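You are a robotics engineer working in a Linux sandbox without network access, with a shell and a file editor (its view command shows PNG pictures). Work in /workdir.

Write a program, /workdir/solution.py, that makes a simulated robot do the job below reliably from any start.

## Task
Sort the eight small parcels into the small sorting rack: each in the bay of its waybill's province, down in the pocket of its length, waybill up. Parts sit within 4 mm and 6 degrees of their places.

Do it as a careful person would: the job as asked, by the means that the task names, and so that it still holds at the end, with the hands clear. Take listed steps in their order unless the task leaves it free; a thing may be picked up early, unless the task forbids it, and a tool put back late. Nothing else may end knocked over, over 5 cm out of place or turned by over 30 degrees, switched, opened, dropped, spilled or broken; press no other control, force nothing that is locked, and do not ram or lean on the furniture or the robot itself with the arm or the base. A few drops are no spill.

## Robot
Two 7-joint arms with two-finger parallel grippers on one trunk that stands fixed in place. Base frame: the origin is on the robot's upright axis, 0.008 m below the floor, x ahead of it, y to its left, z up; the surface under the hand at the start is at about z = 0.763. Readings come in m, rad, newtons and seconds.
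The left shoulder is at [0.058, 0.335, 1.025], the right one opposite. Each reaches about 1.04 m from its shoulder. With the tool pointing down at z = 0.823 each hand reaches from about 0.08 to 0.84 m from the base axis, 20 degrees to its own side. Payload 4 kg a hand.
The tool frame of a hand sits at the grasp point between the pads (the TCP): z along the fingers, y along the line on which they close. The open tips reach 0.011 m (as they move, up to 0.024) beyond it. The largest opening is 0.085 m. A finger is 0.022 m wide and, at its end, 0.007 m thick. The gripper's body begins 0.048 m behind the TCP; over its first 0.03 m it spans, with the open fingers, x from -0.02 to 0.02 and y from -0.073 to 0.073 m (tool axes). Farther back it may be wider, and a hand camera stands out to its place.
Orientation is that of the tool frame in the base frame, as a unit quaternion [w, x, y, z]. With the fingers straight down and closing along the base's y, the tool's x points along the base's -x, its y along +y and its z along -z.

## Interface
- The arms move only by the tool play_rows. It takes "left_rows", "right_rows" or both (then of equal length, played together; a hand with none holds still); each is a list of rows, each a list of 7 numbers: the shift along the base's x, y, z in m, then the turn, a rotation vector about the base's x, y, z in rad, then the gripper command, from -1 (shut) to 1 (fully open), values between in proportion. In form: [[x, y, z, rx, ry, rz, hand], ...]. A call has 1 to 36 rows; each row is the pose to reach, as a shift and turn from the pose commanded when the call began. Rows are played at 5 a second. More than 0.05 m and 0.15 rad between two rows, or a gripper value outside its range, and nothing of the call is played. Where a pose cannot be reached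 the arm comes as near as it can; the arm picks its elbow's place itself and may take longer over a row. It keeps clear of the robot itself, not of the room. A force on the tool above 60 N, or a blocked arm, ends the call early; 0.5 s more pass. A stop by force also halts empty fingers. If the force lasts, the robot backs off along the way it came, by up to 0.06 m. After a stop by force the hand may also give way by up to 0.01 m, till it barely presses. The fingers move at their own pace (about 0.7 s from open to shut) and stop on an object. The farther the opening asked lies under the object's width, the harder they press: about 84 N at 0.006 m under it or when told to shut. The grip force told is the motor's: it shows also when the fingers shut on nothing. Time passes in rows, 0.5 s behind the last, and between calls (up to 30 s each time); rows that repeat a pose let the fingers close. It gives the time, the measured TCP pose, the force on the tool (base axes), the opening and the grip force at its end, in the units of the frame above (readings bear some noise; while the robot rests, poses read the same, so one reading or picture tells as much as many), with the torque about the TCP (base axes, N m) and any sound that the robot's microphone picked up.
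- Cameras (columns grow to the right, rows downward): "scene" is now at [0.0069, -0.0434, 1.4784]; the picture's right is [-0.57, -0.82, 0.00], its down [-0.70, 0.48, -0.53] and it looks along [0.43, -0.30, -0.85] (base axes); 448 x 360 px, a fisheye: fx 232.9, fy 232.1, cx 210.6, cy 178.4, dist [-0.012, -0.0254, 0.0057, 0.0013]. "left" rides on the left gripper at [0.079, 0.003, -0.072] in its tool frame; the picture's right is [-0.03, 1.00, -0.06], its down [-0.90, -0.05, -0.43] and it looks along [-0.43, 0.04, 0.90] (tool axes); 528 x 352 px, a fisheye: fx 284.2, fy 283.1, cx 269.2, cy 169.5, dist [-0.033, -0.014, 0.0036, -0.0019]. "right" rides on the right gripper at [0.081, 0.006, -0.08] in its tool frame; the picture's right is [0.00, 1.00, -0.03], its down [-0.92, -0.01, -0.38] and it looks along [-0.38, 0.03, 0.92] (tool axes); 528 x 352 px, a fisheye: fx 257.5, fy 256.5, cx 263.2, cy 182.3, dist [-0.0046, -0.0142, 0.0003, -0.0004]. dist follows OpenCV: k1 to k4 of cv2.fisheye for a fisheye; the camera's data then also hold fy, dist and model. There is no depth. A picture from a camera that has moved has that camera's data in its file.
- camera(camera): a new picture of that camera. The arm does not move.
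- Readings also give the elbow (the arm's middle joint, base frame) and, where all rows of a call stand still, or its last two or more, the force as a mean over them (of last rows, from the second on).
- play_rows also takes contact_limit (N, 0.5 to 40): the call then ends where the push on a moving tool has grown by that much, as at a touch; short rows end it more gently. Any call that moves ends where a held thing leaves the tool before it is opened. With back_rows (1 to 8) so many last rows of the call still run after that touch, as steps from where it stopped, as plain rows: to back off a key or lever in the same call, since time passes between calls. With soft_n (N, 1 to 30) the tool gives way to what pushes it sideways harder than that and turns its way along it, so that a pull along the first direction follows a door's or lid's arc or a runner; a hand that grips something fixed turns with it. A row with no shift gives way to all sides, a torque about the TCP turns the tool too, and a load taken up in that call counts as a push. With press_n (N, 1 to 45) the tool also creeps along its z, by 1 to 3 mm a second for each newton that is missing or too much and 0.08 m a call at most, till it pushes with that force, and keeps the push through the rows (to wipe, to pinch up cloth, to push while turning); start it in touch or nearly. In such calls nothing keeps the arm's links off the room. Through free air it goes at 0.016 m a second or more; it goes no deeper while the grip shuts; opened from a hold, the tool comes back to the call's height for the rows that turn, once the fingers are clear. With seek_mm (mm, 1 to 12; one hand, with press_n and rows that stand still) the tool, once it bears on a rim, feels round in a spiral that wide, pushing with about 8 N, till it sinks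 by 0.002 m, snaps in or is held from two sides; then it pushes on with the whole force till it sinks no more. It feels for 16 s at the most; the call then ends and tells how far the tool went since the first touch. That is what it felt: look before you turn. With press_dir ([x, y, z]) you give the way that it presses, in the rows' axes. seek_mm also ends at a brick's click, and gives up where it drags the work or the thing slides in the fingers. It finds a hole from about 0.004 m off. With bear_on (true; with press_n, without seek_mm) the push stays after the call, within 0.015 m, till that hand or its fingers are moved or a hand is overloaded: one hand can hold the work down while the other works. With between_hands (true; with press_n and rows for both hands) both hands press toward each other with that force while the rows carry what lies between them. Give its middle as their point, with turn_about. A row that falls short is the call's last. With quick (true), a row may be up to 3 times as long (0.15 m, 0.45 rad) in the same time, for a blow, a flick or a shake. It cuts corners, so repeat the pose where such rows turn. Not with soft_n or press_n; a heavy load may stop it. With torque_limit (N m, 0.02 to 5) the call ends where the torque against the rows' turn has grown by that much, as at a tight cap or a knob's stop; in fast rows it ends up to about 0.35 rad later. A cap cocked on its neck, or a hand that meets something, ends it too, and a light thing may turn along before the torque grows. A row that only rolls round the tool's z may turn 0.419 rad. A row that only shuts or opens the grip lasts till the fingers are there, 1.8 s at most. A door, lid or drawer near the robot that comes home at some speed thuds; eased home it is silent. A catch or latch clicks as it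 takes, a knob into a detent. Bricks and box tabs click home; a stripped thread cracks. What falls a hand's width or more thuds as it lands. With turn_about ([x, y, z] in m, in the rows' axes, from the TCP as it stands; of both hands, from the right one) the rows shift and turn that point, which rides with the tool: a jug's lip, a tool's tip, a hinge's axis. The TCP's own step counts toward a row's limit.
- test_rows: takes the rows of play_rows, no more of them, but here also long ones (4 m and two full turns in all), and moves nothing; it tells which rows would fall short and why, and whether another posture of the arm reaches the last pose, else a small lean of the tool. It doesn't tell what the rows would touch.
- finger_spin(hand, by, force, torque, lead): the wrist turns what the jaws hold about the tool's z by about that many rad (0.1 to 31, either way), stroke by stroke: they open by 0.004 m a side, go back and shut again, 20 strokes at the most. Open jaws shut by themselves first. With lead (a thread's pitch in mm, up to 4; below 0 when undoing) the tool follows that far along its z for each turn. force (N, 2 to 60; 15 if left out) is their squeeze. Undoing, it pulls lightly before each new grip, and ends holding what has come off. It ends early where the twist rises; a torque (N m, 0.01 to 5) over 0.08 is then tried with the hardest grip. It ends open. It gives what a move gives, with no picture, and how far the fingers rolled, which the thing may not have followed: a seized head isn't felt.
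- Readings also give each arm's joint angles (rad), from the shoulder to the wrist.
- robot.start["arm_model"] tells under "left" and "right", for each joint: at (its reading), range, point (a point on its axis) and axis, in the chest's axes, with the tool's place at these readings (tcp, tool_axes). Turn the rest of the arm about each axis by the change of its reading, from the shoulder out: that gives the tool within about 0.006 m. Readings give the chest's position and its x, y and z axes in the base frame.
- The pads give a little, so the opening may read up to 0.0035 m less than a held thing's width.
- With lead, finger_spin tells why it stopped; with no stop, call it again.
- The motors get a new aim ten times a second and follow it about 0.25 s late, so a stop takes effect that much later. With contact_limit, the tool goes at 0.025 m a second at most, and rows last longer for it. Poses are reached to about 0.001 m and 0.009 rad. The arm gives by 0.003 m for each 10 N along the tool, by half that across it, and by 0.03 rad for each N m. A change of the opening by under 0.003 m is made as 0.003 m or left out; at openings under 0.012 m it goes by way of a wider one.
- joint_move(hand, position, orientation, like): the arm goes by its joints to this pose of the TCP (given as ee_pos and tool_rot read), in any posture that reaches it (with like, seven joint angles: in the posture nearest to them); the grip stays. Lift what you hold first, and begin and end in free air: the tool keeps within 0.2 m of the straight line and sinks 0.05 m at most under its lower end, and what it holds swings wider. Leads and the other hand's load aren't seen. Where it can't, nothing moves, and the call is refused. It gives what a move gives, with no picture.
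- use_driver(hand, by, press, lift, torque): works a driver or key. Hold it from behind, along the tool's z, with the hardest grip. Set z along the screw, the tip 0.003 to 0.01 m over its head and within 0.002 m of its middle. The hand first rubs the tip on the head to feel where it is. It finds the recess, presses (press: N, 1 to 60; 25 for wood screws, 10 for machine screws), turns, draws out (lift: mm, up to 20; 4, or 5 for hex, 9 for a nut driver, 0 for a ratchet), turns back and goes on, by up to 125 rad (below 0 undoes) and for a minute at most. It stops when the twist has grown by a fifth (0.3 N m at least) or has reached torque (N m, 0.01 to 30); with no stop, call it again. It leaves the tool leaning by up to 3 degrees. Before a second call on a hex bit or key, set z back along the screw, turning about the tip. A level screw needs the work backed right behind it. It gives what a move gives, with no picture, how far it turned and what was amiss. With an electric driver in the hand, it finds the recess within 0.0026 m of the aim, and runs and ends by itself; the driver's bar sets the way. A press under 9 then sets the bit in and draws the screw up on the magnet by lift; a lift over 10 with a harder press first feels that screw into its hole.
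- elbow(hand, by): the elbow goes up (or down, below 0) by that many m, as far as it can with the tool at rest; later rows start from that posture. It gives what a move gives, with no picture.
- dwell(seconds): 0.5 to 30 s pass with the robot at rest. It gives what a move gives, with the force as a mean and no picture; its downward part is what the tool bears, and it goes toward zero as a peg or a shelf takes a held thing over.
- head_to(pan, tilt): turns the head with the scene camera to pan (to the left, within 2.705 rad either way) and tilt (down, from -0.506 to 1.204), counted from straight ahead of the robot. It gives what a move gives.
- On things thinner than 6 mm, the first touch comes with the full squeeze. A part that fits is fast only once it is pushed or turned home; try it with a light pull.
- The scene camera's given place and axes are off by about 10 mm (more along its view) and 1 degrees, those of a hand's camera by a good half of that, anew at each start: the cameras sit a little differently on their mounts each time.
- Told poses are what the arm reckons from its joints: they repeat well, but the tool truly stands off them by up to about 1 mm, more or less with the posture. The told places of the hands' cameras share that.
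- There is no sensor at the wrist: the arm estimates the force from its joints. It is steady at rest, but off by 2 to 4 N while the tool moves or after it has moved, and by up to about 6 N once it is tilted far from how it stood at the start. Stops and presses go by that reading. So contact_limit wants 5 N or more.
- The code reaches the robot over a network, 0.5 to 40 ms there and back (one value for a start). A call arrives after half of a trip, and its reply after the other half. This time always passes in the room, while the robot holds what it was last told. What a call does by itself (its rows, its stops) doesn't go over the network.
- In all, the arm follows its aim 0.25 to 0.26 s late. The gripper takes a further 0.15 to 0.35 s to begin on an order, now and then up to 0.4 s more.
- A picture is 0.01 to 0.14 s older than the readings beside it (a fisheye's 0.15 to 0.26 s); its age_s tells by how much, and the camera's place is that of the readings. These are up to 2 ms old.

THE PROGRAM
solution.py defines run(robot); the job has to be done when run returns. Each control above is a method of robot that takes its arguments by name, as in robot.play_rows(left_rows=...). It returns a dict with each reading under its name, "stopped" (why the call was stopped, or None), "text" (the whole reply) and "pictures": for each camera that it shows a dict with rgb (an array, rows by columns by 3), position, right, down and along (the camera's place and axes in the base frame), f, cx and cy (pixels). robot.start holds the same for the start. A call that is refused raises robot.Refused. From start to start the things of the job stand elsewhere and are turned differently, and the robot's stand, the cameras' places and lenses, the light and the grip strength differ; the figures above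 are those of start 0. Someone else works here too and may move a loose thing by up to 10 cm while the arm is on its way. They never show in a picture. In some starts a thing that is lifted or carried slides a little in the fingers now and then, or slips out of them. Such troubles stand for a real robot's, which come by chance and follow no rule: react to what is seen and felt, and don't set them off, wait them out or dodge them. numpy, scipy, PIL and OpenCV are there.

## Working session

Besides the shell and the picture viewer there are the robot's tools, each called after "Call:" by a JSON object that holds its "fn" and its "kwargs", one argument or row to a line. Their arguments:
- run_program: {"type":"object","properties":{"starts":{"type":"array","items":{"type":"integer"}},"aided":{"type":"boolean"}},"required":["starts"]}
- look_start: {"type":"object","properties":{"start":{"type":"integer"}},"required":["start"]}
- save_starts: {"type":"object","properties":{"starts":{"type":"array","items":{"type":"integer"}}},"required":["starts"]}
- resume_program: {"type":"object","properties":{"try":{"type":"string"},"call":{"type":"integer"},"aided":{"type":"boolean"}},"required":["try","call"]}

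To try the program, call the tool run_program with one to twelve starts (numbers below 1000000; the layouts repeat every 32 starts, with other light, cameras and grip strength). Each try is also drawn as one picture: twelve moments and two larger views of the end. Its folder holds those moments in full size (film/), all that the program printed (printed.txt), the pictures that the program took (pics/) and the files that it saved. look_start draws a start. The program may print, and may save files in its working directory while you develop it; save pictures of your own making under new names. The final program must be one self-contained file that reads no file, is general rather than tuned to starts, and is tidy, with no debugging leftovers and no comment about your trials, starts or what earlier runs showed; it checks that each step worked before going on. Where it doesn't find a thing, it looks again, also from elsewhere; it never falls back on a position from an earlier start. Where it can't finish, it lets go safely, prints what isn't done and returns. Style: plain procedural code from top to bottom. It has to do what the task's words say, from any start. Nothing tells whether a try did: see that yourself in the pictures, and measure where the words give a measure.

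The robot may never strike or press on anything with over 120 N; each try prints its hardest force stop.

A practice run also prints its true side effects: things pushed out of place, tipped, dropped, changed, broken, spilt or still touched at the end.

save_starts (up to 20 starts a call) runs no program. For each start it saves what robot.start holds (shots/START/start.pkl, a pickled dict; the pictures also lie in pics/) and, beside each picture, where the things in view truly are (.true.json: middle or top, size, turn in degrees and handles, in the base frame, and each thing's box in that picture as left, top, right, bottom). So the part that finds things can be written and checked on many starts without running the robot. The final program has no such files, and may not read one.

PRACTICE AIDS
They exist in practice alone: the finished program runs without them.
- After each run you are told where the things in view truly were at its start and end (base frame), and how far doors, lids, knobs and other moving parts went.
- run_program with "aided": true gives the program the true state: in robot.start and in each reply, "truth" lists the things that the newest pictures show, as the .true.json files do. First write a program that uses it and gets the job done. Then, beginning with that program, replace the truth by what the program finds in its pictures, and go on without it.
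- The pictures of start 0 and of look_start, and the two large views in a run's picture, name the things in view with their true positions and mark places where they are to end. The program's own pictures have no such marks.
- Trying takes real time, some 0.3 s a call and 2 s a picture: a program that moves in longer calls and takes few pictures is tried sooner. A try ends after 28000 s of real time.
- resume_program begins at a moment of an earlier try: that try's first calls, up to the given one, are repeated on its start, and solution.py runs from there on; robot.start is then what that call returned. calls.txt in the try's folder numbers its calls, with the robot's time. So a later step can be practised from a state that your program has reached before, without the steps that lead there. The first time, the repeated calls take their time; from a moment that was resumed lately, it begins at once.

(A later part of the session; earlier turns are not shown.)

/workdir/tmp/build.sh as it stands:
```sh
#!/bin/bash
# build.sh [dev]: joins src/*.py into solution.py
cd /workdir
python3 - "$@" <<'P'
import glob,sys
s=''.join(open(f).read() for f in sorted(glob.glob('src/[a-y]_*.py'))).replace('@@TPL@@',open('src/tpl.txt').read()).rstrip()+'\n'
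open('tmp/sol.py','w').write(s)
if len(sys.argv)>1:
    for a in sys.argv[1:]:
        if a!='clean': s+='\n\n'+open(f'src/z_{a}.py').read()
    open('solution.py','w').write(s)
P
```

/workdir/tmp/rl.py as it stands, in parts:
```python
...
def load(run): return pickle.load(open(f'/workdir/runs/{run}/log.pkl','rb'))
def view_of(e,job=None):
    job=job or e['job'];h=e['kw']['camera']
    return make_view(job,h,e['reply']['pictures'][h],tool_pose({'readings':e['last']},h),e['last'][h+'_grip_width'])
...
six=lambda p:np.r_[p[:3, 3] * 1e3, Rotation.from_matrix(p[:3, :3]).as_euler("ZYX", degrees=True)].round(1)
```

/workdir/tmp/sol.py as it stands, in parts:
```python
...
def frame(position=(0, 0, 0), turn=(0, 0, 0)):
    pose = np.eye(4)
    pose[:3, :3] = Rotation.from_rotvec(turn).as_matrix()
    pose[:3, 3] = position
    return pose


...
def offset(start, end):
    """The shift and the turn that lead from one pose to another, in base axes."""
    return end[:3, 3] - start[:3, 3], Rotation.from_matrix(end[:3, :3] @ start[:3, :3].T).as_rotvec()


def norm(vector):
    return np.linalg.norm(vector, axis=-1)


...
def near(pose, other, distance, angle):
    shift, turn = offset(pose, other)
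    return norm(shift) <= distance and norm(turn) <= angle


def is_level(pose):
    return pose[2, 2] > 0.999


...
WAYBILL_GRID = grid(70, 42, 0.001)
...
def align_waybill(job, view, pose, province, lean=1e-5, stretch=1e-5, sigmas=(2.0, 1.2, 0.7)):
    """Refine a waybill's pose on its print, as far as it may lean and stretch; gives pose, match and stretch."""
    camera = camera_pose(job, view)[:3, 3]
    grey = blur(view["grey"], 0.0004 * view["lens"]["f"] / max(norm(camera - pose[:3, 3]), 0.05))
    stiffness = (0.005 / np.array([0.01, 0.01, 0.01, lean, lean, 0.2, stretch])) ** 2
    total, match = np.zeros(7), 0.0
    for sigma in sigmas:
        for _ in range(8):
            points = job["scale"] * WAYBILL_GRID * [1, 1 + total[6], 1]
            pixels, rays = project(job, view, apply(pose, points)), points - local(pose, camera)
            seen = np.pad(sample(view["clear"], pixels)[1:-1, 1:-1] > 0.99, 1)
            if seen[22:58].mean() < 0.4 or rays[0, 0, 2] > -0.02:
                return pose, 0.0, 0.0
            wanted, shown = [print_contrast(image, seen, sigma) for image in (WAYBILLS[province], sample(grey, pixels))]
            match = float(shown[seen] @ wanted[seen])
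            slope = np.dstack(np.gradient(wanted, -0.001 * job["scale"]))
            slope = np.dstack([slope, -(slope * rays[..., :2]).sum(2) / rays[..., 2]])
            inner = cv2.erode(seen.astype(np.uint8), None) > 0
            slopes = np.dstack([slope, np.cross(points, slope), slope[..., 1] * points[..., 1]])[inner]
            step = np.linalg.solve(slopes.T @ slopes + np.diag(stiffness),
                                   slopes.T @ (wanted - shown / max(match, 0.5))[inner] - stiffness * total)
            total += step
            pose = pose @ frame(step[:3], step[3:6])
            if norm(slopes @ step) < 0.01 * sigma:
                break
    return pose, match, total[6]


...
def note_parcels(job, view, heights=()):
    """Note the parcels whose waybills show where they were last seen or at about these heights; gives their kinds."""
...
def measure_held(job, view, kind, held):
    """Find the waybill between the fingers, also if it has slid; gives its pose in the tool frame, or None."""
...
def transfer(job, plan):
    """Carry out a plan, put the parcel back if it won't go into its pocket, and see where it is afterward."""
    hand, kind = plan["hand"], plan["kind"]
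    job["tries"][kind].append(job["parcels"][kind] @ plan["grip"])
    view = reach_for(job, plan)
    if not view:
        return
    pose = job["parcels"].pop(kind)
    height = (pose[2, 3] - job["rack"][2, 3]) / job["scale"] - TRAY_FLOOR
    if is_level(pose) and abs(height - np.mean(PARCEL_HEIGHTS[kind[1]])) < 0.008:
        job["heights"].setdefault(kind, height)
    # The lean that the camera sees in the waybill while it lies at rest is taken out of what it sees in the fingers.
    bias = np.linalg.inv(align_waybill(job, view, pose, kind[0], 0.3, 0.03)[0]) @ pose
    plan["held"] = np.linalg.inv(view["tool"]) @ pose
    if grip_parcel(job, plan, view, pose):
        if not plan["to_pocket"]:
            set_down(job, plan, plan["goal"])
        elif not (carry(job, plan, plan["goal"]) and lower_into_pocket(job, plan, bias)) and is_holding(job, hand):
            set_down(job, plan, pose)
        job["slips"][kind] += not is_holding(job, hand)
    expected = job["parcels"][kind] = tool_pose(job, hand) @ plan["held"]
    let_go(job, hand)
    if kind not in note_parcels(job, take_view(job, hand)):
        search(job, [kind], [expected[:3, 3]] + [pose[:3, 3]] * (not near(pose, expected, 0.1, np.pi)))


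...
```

View /workdir/tmp/a.png

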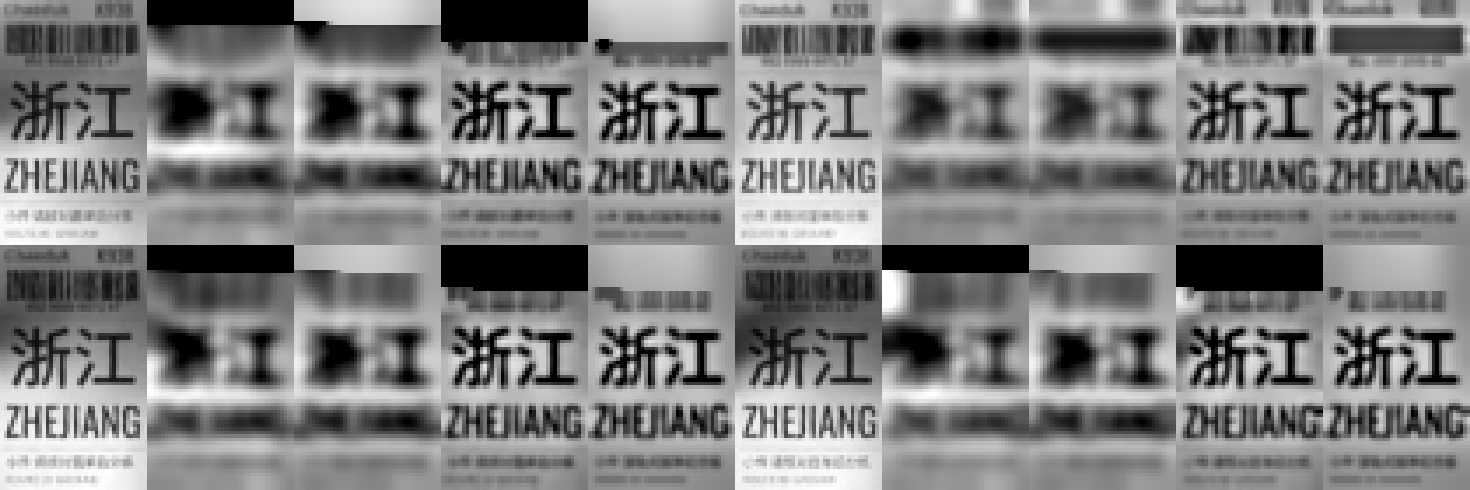

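```bash
cd /workdir && cp -r src bak/src7 && cp tmp/sol.py tmp/sol_old.py && cd tmp && python3 - <<'E'
p='../src/b_see.py'; s=open(p).read()
s=s.replace("""    for sigma in sigmas:
        for _ in range(8):
            points = job["scale"] * WAYBILL_GRID""","""    for sigma in sigmas:
        fits = []
        for _ in range(8):
            points = job["scale"] * WAYBILL_GRID""")
s=s.replace("""            match = float(shown[seen] @ wanted[seen])
""","""            match = float(shown[seen] @ wanted[seen])
            fits.append((match, pose, total))
            if match < max(fit[0] for fit in fits) - 0.015:  # a shadow on the print is leading this pass astray
                match, pose, total = max(fits, key=lambda fit: fit[0])
                break
""")
s=s.replace("""            total += step
            pose = pose @ frame(step[:3], step[3:6])
""","""            pose, total = pose @ frame(step[:3], step[3:6]), total + step
""")
open(p,'w').write(s)
E
./build.sh; diff sol.py sol_old.py; cat > al2.py <<'E'
from rl import *
import sol, sol_old, glob
runs=sys.argv[1:]
for r in runs:
    L=load(r); out=[]; B=[[],[]]; n=0
    for i,e in enumerate(L):
        if e.get('name')=='camera' and e['chain'].startswith('reach_for') and i+1<len(L) and 'grip_parcel' in L[i+1].get('chain',''):
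            job=dict(e['job']); v=view_of(e)
            ks=set(job['parcels'])-set(L[i+1]['job']['parcels'])
            if len(ks)!=1: continue
            kind=ks.pop(); pose0=job['parcels'][kind]
            if not is_level(pose0): continue
            pose=sol.align_waybill(job,v,pose0,kind[0])[0]
            held=np.linalg.inv(v['tool'])@pose
            for k,m in enumerate((sol_old,sol)):
                p,mt,_=m.align_waybill(job,v,pose,kind[0],0.3,0.03); sh,tu=offset(pose,p); B[k].append((norm(sh)*1e3,np.degrees(norm(tu)),mt))
            for f in L[i+1:]:
                if 'let_go' in f.get('chain',''): break
                if f.get('name')=='camera':
                    w=view_of(f); a,b=[m.measure_held(f['job'],w,kind,held) for m in (sol_old,sol)]; n+=1
                    if a is None or b is None:
                        if a is not None or b is not None: out.append((f['n'],'old none' if a is None else 'NEW none'))
                    elif not near(a,b,0.0005,0.01): out.append((f['n'],six(np.linalg.inv(a)@b)))
                    if b is not None: held=b
    B=np.array(B)
    print(r,n,'bias old %.1f mm %.1f deg m %.2f'%(B[0,:,0].max(),B[0,:,1].max(),B[0,:,2].min()),'new %.1f mm %.1f deg m %.2f'%(B[1,:,0].max(),B[1,:,1].max(),B[1,:,2].min()),out,flush=True)
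E
export OMP_NUM_THREADS=1 OPENBLAS_NUM_THREADS=1
(timeout 550 python3 al2.py 055_start201 055_start191 $(cd ../runs; ls -d 045* 049*) > o1.txt 2>&1 &  timeout 550 python3 al2.py $(cd ../runs; ls -d 046* 044* 048*) > o2.txt 2>&1; wait); cat o1.txt o2.txt | cut -c1-330
```

```text
468d467
<         fits = []
477,480d475
<             fits.append((match, pose, total))
<             if match < max(fit[0] for fit in fits) - 0.015:  # a shadow on the print is leading this pass astray
<                 match, pose, total = max(fits, key=lambda fit: fit[0])
<                 break
487c482,483
<             pose, total = pose @ frame(step[:3], step[3:6]), total + step
---
>             total += step
>             pose = pose @ frame(step[:3], step[3:6])
055_start201 49 bias old 6.2 mm 37.2 deg m 0.54 new 0.5 mm 1.5 deg m 0.93 [(86, 'old none'), (90, 'old none'), (91, 'old none'), (93, array([-0.1,  0. ,  0.4,  0.1,  0.5,  0.7]))]
055_start191 52 bias old 1.1 mm 1.5 deg m 0.94 new 1.1 mm 1.5 deg m 0.94 []
045_start140 26 bias old 0.7 mm 0.8 deg m 0.94 new 0.7 mm 0.8 deg m 0.94 []
045_start141 25 bias old 1.3 mm 1.8 deg m 0.94 new 1.3 mm 1.8 deg m 0.94 []
045_start142 25 bias old 1.7 mm 2.4 deg m 0.95 new 1.7 mm 2.4 deg m 0.95 []
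045_start143 25 bias old 0.9 mm 1.1 deg m 0.95 new 0.9 mm 1.1 deg m 0.95 []
045_start144 25 bias old 0.7 mm 0.6 deg m 0.94 new 0.7 mm 0.6 deg m 0.94 []
045_start145 25 bias old 0.7 mm 0.9 deg m 0.94 new 0.7 mm 0.9 deg m 0.94 []
045_start146 41 bias old 1.1 mm 1.7 deg m 0.94 new 1.1 mm 1.7 deg m 0.94 []
045_start147 25 bias old 0.9 mm 1.4 deg m 0.95 new 0.9 mm 1.4 deg m 0.95 []
045_start148 45 bias old 1.7 mm 2.2 deg m 0.92 new 1.7 mm 2.2 deg m 0.92 []
045_start149 25 bias old 1.7 mm 2.4 deg m 0.94 new 1.7 mm 2.4 deg m 0.94 []
045_start150 24 bias old 1.2 mm 1.5 deg m 0.93 new 1.2 mm 1.5 deg m 0.93 []
045_start151 33 bias old 1.2 mm 1.5 deg m 0.93 new 1.2 mm 1.5 deg m 0.93 []
049_start128 49 bias old 0.7 mm 1.1 deg m 0.91 new 0.7 mm 1.1 deg m 0.91 []
049_start143 50 bias old 0.8 mm 1.1 deg m 0.94 new 0.8 mm 1.1 deg m 0.94 []
049_start147 60 bias old 1.4 mm 2.1 deg m 0.95 new 1.4 mm 2.1 deg m 0.95 []
049_start149 55 bias old 0.9 mm 1.5 deg m 0.94 new 0.9 mm 1.5 deg m 0.94 []
049_start163 44 bias old 1.0 mm 1.3 deg m 0.94 new 1.0 mm 1.3 deg m 0.94 []
049_start168 51 bias old 1.5 mm 2.9 deg m 0.93 new 1.5 mm 2.9 deg m 0.93 []
044_start129 41 bias old 0.7 mm 1.2 deg m 0.95 new 0.7 mm 1.2 deg m 0.95 []
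044_start137 45 bias old 1.1 mm 1.3 deg m 0.93 new 1.1 mm 1.3 deg m 0.93 []
044_start17 41 bias old 0.9 mm 1.2 deg m 0.94 new 0.9 mm 1.2 deg m 0.94 []
044_start2 43 bias old 0.5 mm 1.1 deg m 0.94 new 0.5 mm 1.1 deg m 0.94 []
044_start23 33 bias old 1.3 mm 2.1 deg m 0.93 new 1.3 mm 2.1 deg m 0.93 []
044_start30 41 bias old 0.8 mm 1.3 deg m 0.94 new 0.8 mm 1.3 deg m 0.94 []
046_start152 25 bias old 1.4 mm 1.9 deg m 0.93 new 1.4 mm 1.9 deg m 0.93 []
046_start153 25 bias old 0.6 mm 0.9 deg m 0.94 new 0.6 mm 0.9 deg m 0.94 []
046_start154 25 bias old 0.7 mm 3.2 deg m 0.94 new 0.7 mm 3.2 deg m 0.94 []
046_start155 25 bias old 1.7 mm 2.3 deg m 0.95 new 1.7 mm 2.3 deg m 0.95 []
046_start156 25 bias old 0.6 mm 0.9 deg m 0.91 new 0.6 mm 0.9 deg m 0.91 []
046_start157 42 bias old 0.5 mm 1.6 deg m 0.94 new 0.5 mm 1.6 deg m 0.94 []
046_start158 41 bias old 0.8 mm 1.2 deg m 0.94 new 0.8 mm 1.2 deg m 0.94 []
046_start159 41 bias old 0.6 mm 1.1 deg m 0.93 new 0.6 mm 1.1 deg m 0.93 []
046_start160 25 bias old 0.6 mm 1.2 deg m 0.93 new 0.6 mm 1.2 deg m 0.93 []
046_start161 41 bias old 1.8 mm 2.5 deg m 0.94 new 1.8 mm 2.5 deg m 0.94 []
046_start162 25 bias old 0.8 mm 2.0 deg m 0.93 new 0.8 mm 2.0 deg m 0.93 []
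046_start163 25 bias old 0.9 mm 1.2 deg m 0.94 new 0.9 mm 1.2 deg m 0.94 []
048_start164 35 bias old 0.8 mm 1.3 deg m 0.92 new 0.8 mm 1.3 deg m 0.92 []
048_start168 24 bias old 1.1 mm 2.1 deg m 0.92 new 1.1 mm 2.1 deg m 0.93 []
```

```bash
cd /workdir/tmp && python3 - <<'E'
p='../src/f_work.py'; s=open(p).read()
old="""    bias = np.linalg.inv(align_waybill(job, view, pose, kind[0], 0.3, 0.03)[0]) @ pose
"""
assert old in s
s=s.replace(old,"""    leant = align_waybill(job, view, pose, kind[0], 0.3, 0.03)[0]
    bias = np.linalg.inv(leant) @ pose if near(leant, pose, 0.003, 0.08) else frame()
""")
open(p,'w').write(s)
E
./build.sh; cat > al3.py <<'E'
from rl import *
import sol, sol_old, copy
rng=np.random.default_rng(0)
for r in sys.argv[1:]:
    L=load(r); cnt=np.zeros(2,int); diff=[]; H=np.zeros((2,3),int)
    for i,e in enumerate(L):
        if e.get('name')!='camera' or 'bays' not in e.get('job',{}): continue
        c=e['chain']
        if c.startswith(('look_at','reach_for','transfer')) and (c.startswith('look_at') or i%3==0):
            v=view_of(e); h=e['job']['rack'][2,3]+0.046
            res=[set(m.note_parcels(copy.deepcopy(e['job']),v,[h])) for m in (sol_old,sol)]
            cnt+=[len(x) for x in res]
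            if res[0]!=res[1]: diff.append((e['n'],-len(res[0]-res[1]),len(res[1]-res[0])))
        if c.startswith('reach_for') and 'grip_parcel' in L[i+1].get('chain',''):
            ks=set(e['job']['parcels'])-set(L[i+1]['job']['parcels'])
            if len(ks)!=1: continue
            kind=ks.pop(); held=np.linalg.inv(view_of(e)['tool'])@e['job']['parcels'][kind]
            f=next((f for f in L[i+1:] if f.get('name')=='camera' and f['chain'].startswith('lower')),None)
            if not f: continue
            w=view_of(f); held=sol.measure_held(f['job'],w,kind,held)
            if held is None: continue
            for _ in range(3):
                g=held@frame((rng.uniform(-.012,.012),0,rng.uniform(0,.008)),(0,rng.uniform(-.25,.25),0))
                for k,m in enumerate((sol_old,sol)):
                    p=m.measure_held(f['job'],w,kind,g); H[k,2 if p is None else 0 if near(p,held,.0012,.025) else 1]+=1
    print(r,'noted old/new',cnt,diff,'slid good/off/none',H[0],H[1],flush=True)
E
export OMP_NUM_THREADS=1 OPENBLAS_NUM_THREADS=1
(timeout 560 python3 al3.py 055_start201 055_start191 $(cd ../runs; ls -d 049*) 050_start146 > o1.txt 2>&1 &  timeout 560 python3 al3.py 050_start164 $(cd ../runs; ls -d 046*) > o2.txt 2>&1; wait); cat o1.txt o2.txt | cut -c1-260
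```

```text
055_start201 noted old/new [56 56] [] slid good/off/none [27  0  0] [27  0  0]
055_start191 noted old/new [41 41] [] slid good/off/none [24  0  0] [24  0  0]
049_start128 noted old/new [34 34] [] slid good/off/none [24  0  0] [24  0  0]
049_start143 noted old/new [41 41] [] slid good/off/none [24  0  0] [24  0  0]
049_start147 noted old/new [67 67] [] slid good/off/none [24  0  0] [24  0  0]
049_start149 noted old/new [48 48] [] slid good/off/none [24  0  0] [24  0  0]
049_start163 noted old/new [56 56] [] slid good/off/none [24  0  0] [24  0  0]
049_start168 noted old/new [28 28] [] slid good/off/none [24  0  0] [24  0  0]
050_start146 noted old/new [70 70] [] slid good/off/none [30  0  0] [30  0  0]
050_start164 noted old/new [91 92] [(64, 0, 1)] slid good/off/none [24  0  0] [24  0  0]
046_start152 noted old/new [69 69] [] slid good/off/none [24  0  0] [24  0  0]
046_start153 noted old/new [67 66] [(179, -1, 0)] slid good/off/none [24  0  0] [24  0  0]
046_start154 noted old/new [36 36] [] slid good/off/none [24  0  0] [23  1  0]
046_start155 noted old/new [36 36] [] slid good/off/none [24  0  0] [24  0  0]
046_start156 noted old/new [67 67] [] slid good/off/none [24  0  0] [24  0  0]
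046_start157 noted old/new [52 52] [] slid good/off/none [24  0  0] [24  0  0]
046_start158 noted old/new [40 40] [] slid good/off/none [24  0  0] [24  0  0]
046_start159 noted old/new [38 38] [] slid good/off/none [24  0  0] [24  0  0]
046_start160 noted old/new [37 37] [] slid good/off/none [24  0  0] [24  0  0]
046_start161 noted old/new [34 34] [] slid good/off/none [24  0  0] [24  0  0]
046_start162 noted old/new [35 35] [] slid good/off/none [24  0  0] [24  0  0]
046_start163 noted old/new [49 49] [] slid good/off/none [27  0  0] [27  0  0]
```

```bash
cd /workdir && tmp/build.sh clean && awk 'length>120' solution.py; diff solution.py bak/clean_051.py; cp solution.py bak/clean_056.py
```

```text
468d467
<         fits = []
477,480d475
<             fits.append((match, pose, total))
<             if match < max(fit[0] for fit in fits) - 0.015:  # a shadow on the print is leading this pass astray
<                 match, pose, total = max(fits, key=lambda fit: fit[0])
<                 break
487c482,483
<             pose, total = pose @ frame(step[:3], step[3:6]), total + step
---
>             total += step
>             pose = pose @ frame(step[:3], step[3:6])
1258,1259c1254
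<     leant = align_waybill(job, view, pose, kind[0], 0.3, 0.03)[0]
<     bias = np.linalg.inv(leant) @ pose if near(leant, pose, 0.003, 0.08) else frame()
---
>     bias = np.linalg.inv(align_waybill(job, view, pose, kind[0], 0.3, 0.03)[0]) @ pose
```

Call:
{"fn": "run_program", "kwargs": {
  "starts": [201,208,209,210,211,212,213,214,215,216,217]
}}

```text
start 201: the program ran to its end; ended at 467 s after 268 calls; force stops 0; side effects: none; picture: runs/056_start201/film.png
truly, at the start (base frame, m): long small parcel middle [0.745, -0.477, 0.782], turned 84.0 degrees; short small parcel middle [0.715, -0.376, 0.785], turned -50.0 degrees; short small parcel middle [0.548, 0.307, 0.783], turned -157.0 degrees; long small parcel middle [0.56, 0.21, 0.78], turned -91.0 degrees; short small parcel middle [0.693, 0.224, 0.786], turned -133.0 degrees; long small parcel middle [0.57, -0.385, 0.781], turned -86.0 degrees; long small parcel middle [0.68, 0.331, 0.783], turned 86.0 degrees; short small parcel middle [0.597, -0.474, 0.784], turned 12.0 degrees; small sorting rack middle [0.588, -0.068, 0.796], turned -102.0 degrees; green post tray middle [0.623, 0.272, 0.764], turned -91.0 degrees; grey post tray middle [0.658, -0.423, 0.764], turned -85.0 degrees
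truly, at the end (base frame, m): long small parcel middle [0.673, -0.131, 0.84], turned 78.0 degrees; short small parcel middle [0.513, -0.006, 0.796], turned -102.0 degrees; short small parcel middle [0.676, -0.041, 0.842], turned -102.0 degrees; long small parcel middle [0.509, -0.096, 0.791], turned -102.0 degrees; short small parcel middle [0.478, -0.175, 0.797], turned -102.0 degrees; long small parcel middle [0.709, 0.036, 0.839], turned -102.0 degrees; long small parcel middle [0.547, 0.071, 0.794], turned 78.0 degrees; short small parcel middle [0.64, -0.21, 0.843], turned 78.0 degrees; green post tray middle [0.623, 0.272, 0.764], turned -91.0 degrees; grey post tray middle [0.658, -0.423, 0.764], turned -85.0 degrees
All eight parcels are in their pockets.

start 208: the program ran to its end; ended at 488 s after 287 calls; force stops 0; side effects: none; picture: runs/056_start208/film.png
truly, at the start (base frame, m): long small parcel middle [0.717, -0.217, 0.774], turned 87.0 degrees; short small parcel middle [0.712, -0.3, 0.777], turned 129.0 degrees; short small parcel middle [0.581, -0.181, 0.775], turned -52.0 degrees; long small parcel middle [0.691, 0.387, 0.772], turned 84.0 degrees; short small parcel middle [0.703, 0.471, 0.778], turned -47.0 degrees; long small parcel middle [0.543, 0.452, 0.773], turned -178.0 degrees; long small parcel middle [0.585, -0.285, 0.775], turned -89.0 degrees; short small parcel middle [0.542, 0.356, 0.776], turned -85.0 degrees; small sorting rack middle [0.603, 0.084, 0.786], turned -100.0 degrees; green post tray middle [0.659, -0.235, 0.758], turned -103.0 degrees; grey post tray middle [0.622, 0.416, 0.758], turned -82.0 degrees
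truly, at the end (base frame, m): long small parcel middle [0.678, 0.032, 0.824], turned 80.0 degrees; short small parcel middle [0.536, 0.136, 0.786], turned 80.0 degrees; short small parcel middle [0.679, 0.11, 0.825], turned -100.0 degrees; long small parcel middle [0.536, 0.057, 0.781], turned 80.0 degrees; short small parcel middle [0.509, -0.012, 0.787], turned -100.0 degrees; long small parcel middle [0.705, 0.178, 0.824], turned 80.0 degrees; long small parcel middle [0.562, 0.206, 0.784], turned -101.0 degrees; short small parcel middle [0.651, -0.038, 0.826], turned -100.0 degrees; grey post tray middle [0.622, 0.416, 0.758], turned -82.0 degrees; green post tray middle [0.659, -0.235, 0.758], turned -103.0 degrees
All eight parcels are in their pockets.

start 209: the program ran to its end; ended at 417 s after 245 calls; force stops 0; side effects: none; picture: runs/056_start209/film.png
truly, at the start (base frame, m): long small parcel middle [0.702, 0.176, 0.767], turned 97.0 degrees; short small parcel middle [0.699, 0.271, 0.77], turned 137.0 degrees; short small parcel middle [0.564, 0.158, 0.768], turned -97.0 degrees; long small parcel middle [0.584, -0.426, 0.765], turned -100.0 degrees; short small parcel middle [0.698, -0.437, 0.771], turned -116.0 degrees; long small parcel middle [0.567, 0.248, 0.766], turned 100.0 degrees; long small parcel middle [0.724, -0.364, 0.768], turned 50.0 degrees; short small parcel middle [0.568, -0.334, 0.769], turned -106.0 degrees; grey post tray middle [0.648, 0.211, 0.752], turned -83.0 degrees
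truly, at the end (base frame, m): long small parcel middle [0.749, -0.137, 0.818], turned 86.0 degrees; short small parcel middle [0.596, -0.052, 0.779], turned 87.0 degrees; short small parcel middle [0.742, -0.059, 0.819], turned -93.0 degrees; long small parcel middle [0.606, -0.131, 0.775], turned -92.0 degrees; short small parcel middle [0.589, -0.201, 0.78], turned -93.0 degrees; long small parcel middle [0.758, 0.013, 0.817], turned 87.0 degrees; long small parcel middle [0.614, 0.019, 0.778], turned 87.0 degrees; short small parcel middle [0.733, -0.208, 0.82], turned -93.0 degrees; green post tray middle [0.643, -0.399, 0.752], turned -96.0 degrees; grey post tray middle [0.648, 0.211, 0.752], turned -83.0 degrees
All eight parcels are in their pockets.

start 210: the program ran to its end; ended at 428 s after 251 calls; force stops 0; side effects: none; picture: runs/056_start210/film.png
truly, at the start (base frame, m): long small parcel middle [0.505, -0.466, 0.779], turned 95.0 degrees; short small parcel middle [0.52, -0.361, 0.782], turned 64.0 degrees; short small parcel middle [0.614, -0.542, 0.78], turned 76.0 degrees; long small parcel middle [0.641, -0.449, 0.777], turned 52.0 degrees; short small parcel middle [0.569, 0.175, 0.783], turned 167.0 degrees; long small parcel middle [0.701, 0.136, 0.778], turned -102.0 degrees; long small parcel middle [0.558, 0.275, 0.78], turned 104.0 degrees; short small parcel middle [0.712, 0.253, 0.781], turned 145.0 degrees; green post tray middle [0.58, -0.45, 0.761], turned -118.0 degrees; small sorting rack middle [0.617, -0.102, 0.792], turned -96.0 degrees; grey post tray middle [0.633, 0.215, 0.761], turned -97.0 degrees; parcel middle [0.931, -0.442, 0.811], turned -65.0 degrees
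truly, at the end (base frame, m): long small parcel middle [0.703, -0.153, 0.834], turned 84.0 degrees; short small parcel middle [0.541, -0.051, 0.792], turned 84.0 degrees; short small parcel middle [0.697, -0.068, 0.835], turned 84.0 degrees; long small parcel middle [0.547, -0.136, 0.787], turned 84.0 degrees; short small parcel middle [0.522, -0.215, 0.793], turned 84.0 degrees; long small parcel middle [0.72, 0.009, 0.833], turned -96.0 degrees; long small parcel middle [0.563, 0.025, 0.79], turned 84.0 degrees; short small parcel middle [0.681, -0.232, 0.836], turned 84.0 degrees; green post tray middle [0.58, -0.45, 0.761], turned -118.0 degrees; grey post tray middle [0.633, 0.215, 0.761], turned -97.0 degrees
All eight parcels are in their pockets.

start 211: the program ran to its end; ended at 447 s after 273 calls; force stops 0; side effects: none; picture: runs/056_start211/film.png
truly, at the start (base frame, m): long small parcel middle [0.455, -0.457, 0.773], turned -116.0 degrees; short small parcel middle [0.65, 0.106, 0.776], turned 90.0 degrees; short small parcel middle [0.462, -0.558, 0.774], turned 77.0 degrees; long small parcel middle [0.49, 0.105, 0.771], turned -81.0 degrees; short small parcel middle [0.615, -0.451, 0.777], turned 128.0 degrees; long small parcel middle [0.604, -0.54, 0.772], turned 119.0 degrees; long small parcel middle [0.675, 0.186, 0.774], turned 94.0 degrees; short small parcel middle [0.499, 0.21, 0.775], turned 4.0 degrees; small sorting rack middle [0.537, -0.149, 0.787], turned -90.0 degrees; grey post tray middle [0.524, -0.5, 0.756], turned -86.0 degrees; green post tray middle [0.582, 0.152, 0.756], turned -94.0 degrees
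truly, at the end (base frame, m): long small parcel middle [0.628, -0.191, 0.828], turned -90.0 degrees; short small parcel middle [0.455, -0.107, 0.787], turned 90.0 degrees; short small parcel middle [0.613, -0.106, 0.829], turned 90.0 degrees; long small parcel middle [0.471, -0.191, 0.781], turned -90.0 degrees; short small parcel middle [0.455, -0.271, 0.788], turned 90.0 degrees; long small parcel middle [0.628, -0.026, 0.827], turned 90.0 degrees; long small parcel middle [0.47, -0.027, 0.785], turned 90.0 degrees; short small parcel middle [0.613, -0.27, 0.831], turned -90.0 degrees; grey post tray middle [0.524, -0.5, 0.756], turned -86.0 degrees; green post tray middle [0.582, 0.152, 0.756], turned -94.0 degrees
All eight parcels are in their pockets.

start 212: the program ran to its end; ended at 512 s after 287 calls; force stops 0; side effects: none; picture: runs/056_start212/film.png
truly, at the start (base frame, m): long small parcel middle [0.698, -0.368, 0.776], turned 112.0 degrees; short small parcel middle [0.599, 0.386, 0.779], turned 149.0 degrees; short small parcel middle [0.551, -0.382, 0.777], turned 2.0 degrees; long small parcel middle [0.592, 0.289, 0.774], turned -95.0 degrees; short small parcel middle [0.713, 0.29, 0.78], turned 61.0 degrees; long small parcel middle [0.563, -0.268, 0.775], turned -94.0 degrees; long small parcel middle [0.727, 0.384, 0.777], turned 75.0 degrees; short small parcel middle [0.7, -0.271, 0.778], turned -176.0 degrees; grey post tray middle [0.644, -0.323, 0.76], turned 92.0 degrees; small sorting rack middle [0.642, 0.03, 0.789], turned -93.0 degrees; green post tray middle [0.658, 0.334, 0.76], turned 85.0 degrees
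truly, at the end (base frame, m): long small parcel middle [0.726, -0.014, 0.83], turned 87.0 degrees; short small parcel middle [0.565, 0.075, 0.789], turned 87.0 degrees; short small parcel middle [0.716, 0.067, 0.831], turned 88.0 degrees; long small parcel middle [0.576, -0.007, 0.784], turned -92.0 degrees; short small parcel middle [0.557, -0.083, 0.79], turned 88.0 degrees; long small parcel middle [0.736, 0.143, 0.829], turned -92.0 degrees; long small parcel middle [0.583, 0.15, 0.787], turned 87.0 degrees; short small parcel middle [0.708, -0.09, 0.832], turned 87.0 degrees; grey post tray middle [0.644, -0.323, 0.76], turned 92.0 degrees; green post tray middle [0.658, 0.334, 0.76], turned 85.0 degrees
All eight parcels are in their pockets.

start 213: the program ran to its end; ended at 446 s after 226 calls; force stops 0; side effects: none; picture: runs/056_start213/film.png
truly, at the start (base frame, m): long small parcel middle [0.697, -0.419, 0.778], turned 134.0 degrees; short small parcel middle [0.781, 0.246, 0.78], turned -99.0 degrees; short small parcel middle [0.539, -0.379, 0.779], turned 96.0 degrees; long small parcel middle [0.618, 0.288, 0.776], turned -11.0 degrees; short small parcel middle [0.632, 0.381, 0.781], turned 76.0 degrees; long small parcel middle [0.803, 0.363, 0.777], turned 166.0 degrees; long small parcel middle [0.564, -0.29, 0.779], turned -78.0 degrees; short small parcel middle [0.692, -0.31, 0.779], turned 146.0 degrees; grey post tray middle [0.628, -0.361, 0.761], turned 84.0 degrees; small sorting rack middle [0.611, -0.019, 0.79], turned -89.0 degrees
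truly, at the end (base frame, m): long small parcel middle [0.697, -0.056, 0.829], turned 91.0 degrees; short small parcel middle [0.533, 0.019, 0.79], turned -89.0 degrees; short small parcel middle [0.681, 0.023, 0.83], turned 92.0 degrees; long small parcel middle [0.55, -0.06, 0.785], turned -88.0 degrees; short small parcel middle [0.537, -0.134, 0.791], turned 91.0 degrees; long small parcel middle [0.693, 0.096, 0.828], turned 91.0 degrees; long small parcel middle [0.546, 0.093, 0.788], turned -89.0 degrees; short small parcel middle [0.684, -0.129, 0.831], turned 92.0 degrees; grey post tray middle [0.628, -0.361, 0.761], turned 84.0 degrees; green post tray middle [0.708, 0.323, 0.761], turned 82.0 degrees
All eight parcels are in their pockets.

start 214: the program ran to its end; ended at 411 s after 230 calls; force stops 0; side effects: none; picture: runs/056_start214/film.png
truly, at the start (base frame, m): long small parcel middle [0.488, 0.358, 0.782], turned -103.0 degrees; short small parcel middle [0.684, -0.236, 0.785], turned -140.0 degrees; short small parcel middle [0.551, -0.332, 0.783], turned 87.0 degrees; long small parcel middle [0.692, -0.33, 0.78], turned 114.0 degrees; short small parcel middle [0.5, 0.473, 0.786], turned 106.0 degrees; long small parcel middle [0.535, -0.223, 0.781], turned -1.0 degrees; long small parcel middle [0.645, 0.444, 0.783], turned -75.0 degrees; short small parcel middle [0.619, 0.343, 0.784], turned 119.0 degrees; small sorting rack middle [0.56, 0.068, 0.795], turned -92.0 degrees; green post tray middle [0.551, 0.404, 0.765], turned -102.0 degrees; grey post tray middle [0.616, -0.273, 0.765], turned -89.0 degrees
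truly, at the end (base frame, m): long small parcel middle [0.647, 0.024, 0.835], turned -92.0 degrees; short small parcel middle [0.482, 0.112, 0.795], turned -92.0 degrees; short small parcel middle [0.636, 0.107, 0.836], turned 88.0 degrees; long small parcel middle [0.495, 0.029, 0.79], turned 88.0 degrees; short small parcel middle [0.477, -0.048, 0.796], turned 88.0 degrees; long small parcel middle [0.653, 0.181, 0.834], turned -92.0 degrees; long small parcel middle [0.499, 0.189, 0.793], turned -92.0 degrees; short small parcel middle [0.63, -0.052, 0.837], turned 88.0 degrees; green post tray middle [0.551, 0.404, 0.765], turned -102.0 degrees; grey post tray middle [0.616, -0.273, 0.765], turned -89.0 degrees
All eight parcels are in their pockets.

start 215: the program ran to its end; ended at 436 s after 261 calls; force stops 0; side effects: none; picture: runs/056_start215/film.png
truly, at the start (base frame, m): long small parcel middle [0.574, 0.27, 0.784], turned 96.0 degrees; short small parcel middle [0.53, -0.313, 0.787], turned -64.0 degrees; short small parcel middle [0.679, -0.418, 0.785], turned 147.0 degrees; long small parcel middle [0.667, -0.328, 0.782], turned -91.0 degrees; short small parcel middle [0.542, 0.188, 0.788], turned -78.0 degrees; long small parcel middle [0.521, -0.411, 0.783], turned 94.0 degrees; long small parcel middle [0.684, 0.169, 0.785], turned -93.0 degrees; short small parcel middle [0.689, 0.282, 0.786], turned -146.0 degrees; small sorting rack middle [0.573, -0.081, 0.796], turned -90.0 degrees; grey post tray middle [0.635, 0.227, 0.767], turned -93.0 degrees; green post tray middle [0.591, -0.375, 0.767], turned -91.0 degrees
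truly, at the end (base frame, m): long small parcel middle [0.661, -0.121, 0.837], turned 90.0 degrees; short small parcel middle [0.495, -0.04, 0.796], turned -90.0 degrees; short small parcel middle [0.647, -0.039, 0.838], turned 90.0 degrees; long small parcel middle [0.51, -0.121, 0.791], turned -90.0 degrees; short small parcel middle [0.495, -0.199, 0.797], turned -90.0 degrees; long small parcel middle [0.661, 0.039, 0.836], turned 90.0 degrees; long small parcel middle [0.51, 0.036, 0.794], turned -90.0 degrees; short small parcel middle [0.647, -0.197, 0.839], turned -89.0 degrees; green post tray middle [0.591, -0.375, 0.767], turned -91.0 degrees; grey post tray middle [0.635, 0.227, 0.767], turned -93.0 degrees
All eight parcels are in their pockets.

start 216: the program ran to its end; ended at 567 s after 284 calls; force stops 0; side effects: none; picture: runs/056_start216/film.png
truly, at the start (base frame, m): long small parcel middle [0.558, -0.425, 0.775], turned -36.0 degrees; short small parcel middle [0.516, 0.272, 0.778], turned -131.0 degrees; short small parcel middle [0.672, -0.415, 0.776], turned -35.0 degrees; long small parcel middle [0.665, 0.293, 0.773], turned 61.0 degrees; short small parcel middle [0.674, 0.194, 0.779], turned 150.0 degrees; long small parcel middle [0.536, 0.163, 0.774], turned 111.0 degrees; long small parcel middle [0.696, -0.505, 0.776], turned 151.0 degrees; short small parcel middle [0.524, -0.534, 0.777], turned 91.0 degrees; small sorting rack middle [0.603, -0.09, 0.787], turned -82.0 degrees; grey post tray middle [0.617, -0.468, 0.759], turned 99.0 degrees; green post tray middle [0.614, 0.235, 0.759], turned 102.0 degrees
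truly, at the end (base frame, m): long small parcel middle [0.694, -0.117, 0.827], turned -82.0 degrees; short small parcel middle [0.522, -0.062, 0.787], turned -82.0 degrees; short small parcel middle [0.669, -0.041, 0.828], turned -82.0 degrees; long small parcel middle [0.546, -0.138, 0.782], turned 98.0 degrees; short small parcel middle [0.544, -0.215, 0.788], turned 98.0 degrees; long small parcel middle [0.671, 0.035, 0.826], turned 98.0 degrees; long small parcel middle [0.525, 0.014, 0.785], turned 98.0 degrees; short small parcel middle [0.689, -0.191, 0.829], turned 98.0 degrees; grey post tray middle [0.617, -0.468, 0.759], turned 99.0 degrees; green post tray middle [0.614, 0.235, 0.759], turned 102.0 degrees
All eight parcels are in their pockets.

start 217: the program ran to its end; ended at 418 s after 240 calls; force stops 0; side effects: none; picture: runs/056_start217/film.png
truly, at the start (base frame, m): long small parcel middle [0.632, -0.444, 0.769], turned -74.0 degrees; short small parcel middle [0.76, 0.271, 0.772], turned 85.0 degrees; short small parcel middle [0.638, -0.344, 0.77], turned -86.0 degrees; long small parcel middle [0.766, 0.186, 0.767], turned 85.0 degrees; short small parcel middle [0.782, -0.447, 0.773], turned 89.0 degrees; long small parcel middle [0.633, 0.298, 0.768], turned 95.0 degrees; long small parcel middle [0.764, -0.372, 0.77], turned -79.0 degrees; short small parcel middle [0.624, 0.202, 0.771], turned -128.0 degrees; green post tray middle [0.694, -0.412, 0.751], turned -88.0 degrees
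truly, at the end (base frame, m): long small parcel middle [0.726, -0.109, 0.825], turned -95.0 degrees; short small parcel middle [0.562, -0.008, 0.783], turned 85.0 degrees; short small parcel middle [0.719, -0.024, 0.826], turned -95.0 degrees; long small parcel middle [0.569, -0.095, 0.778], turned 85.0 degrees; short small parcel middle [0.546, -0.173, 0.784], turned 85.0 degrees; long small parcel middle [0.742, 0.054, 0.824], turned 85.0 degrees; long small parcel middle [0.584, 0.07, 0.781], turned -95.0 degrees; short small parcel middle [0.704, -0.189, 0.827], turned -96.0 degrees; green post tray middle [0.694, -0.412, 0.751], turned -88.0 degrees
All eight parcels are in their pockets.
```

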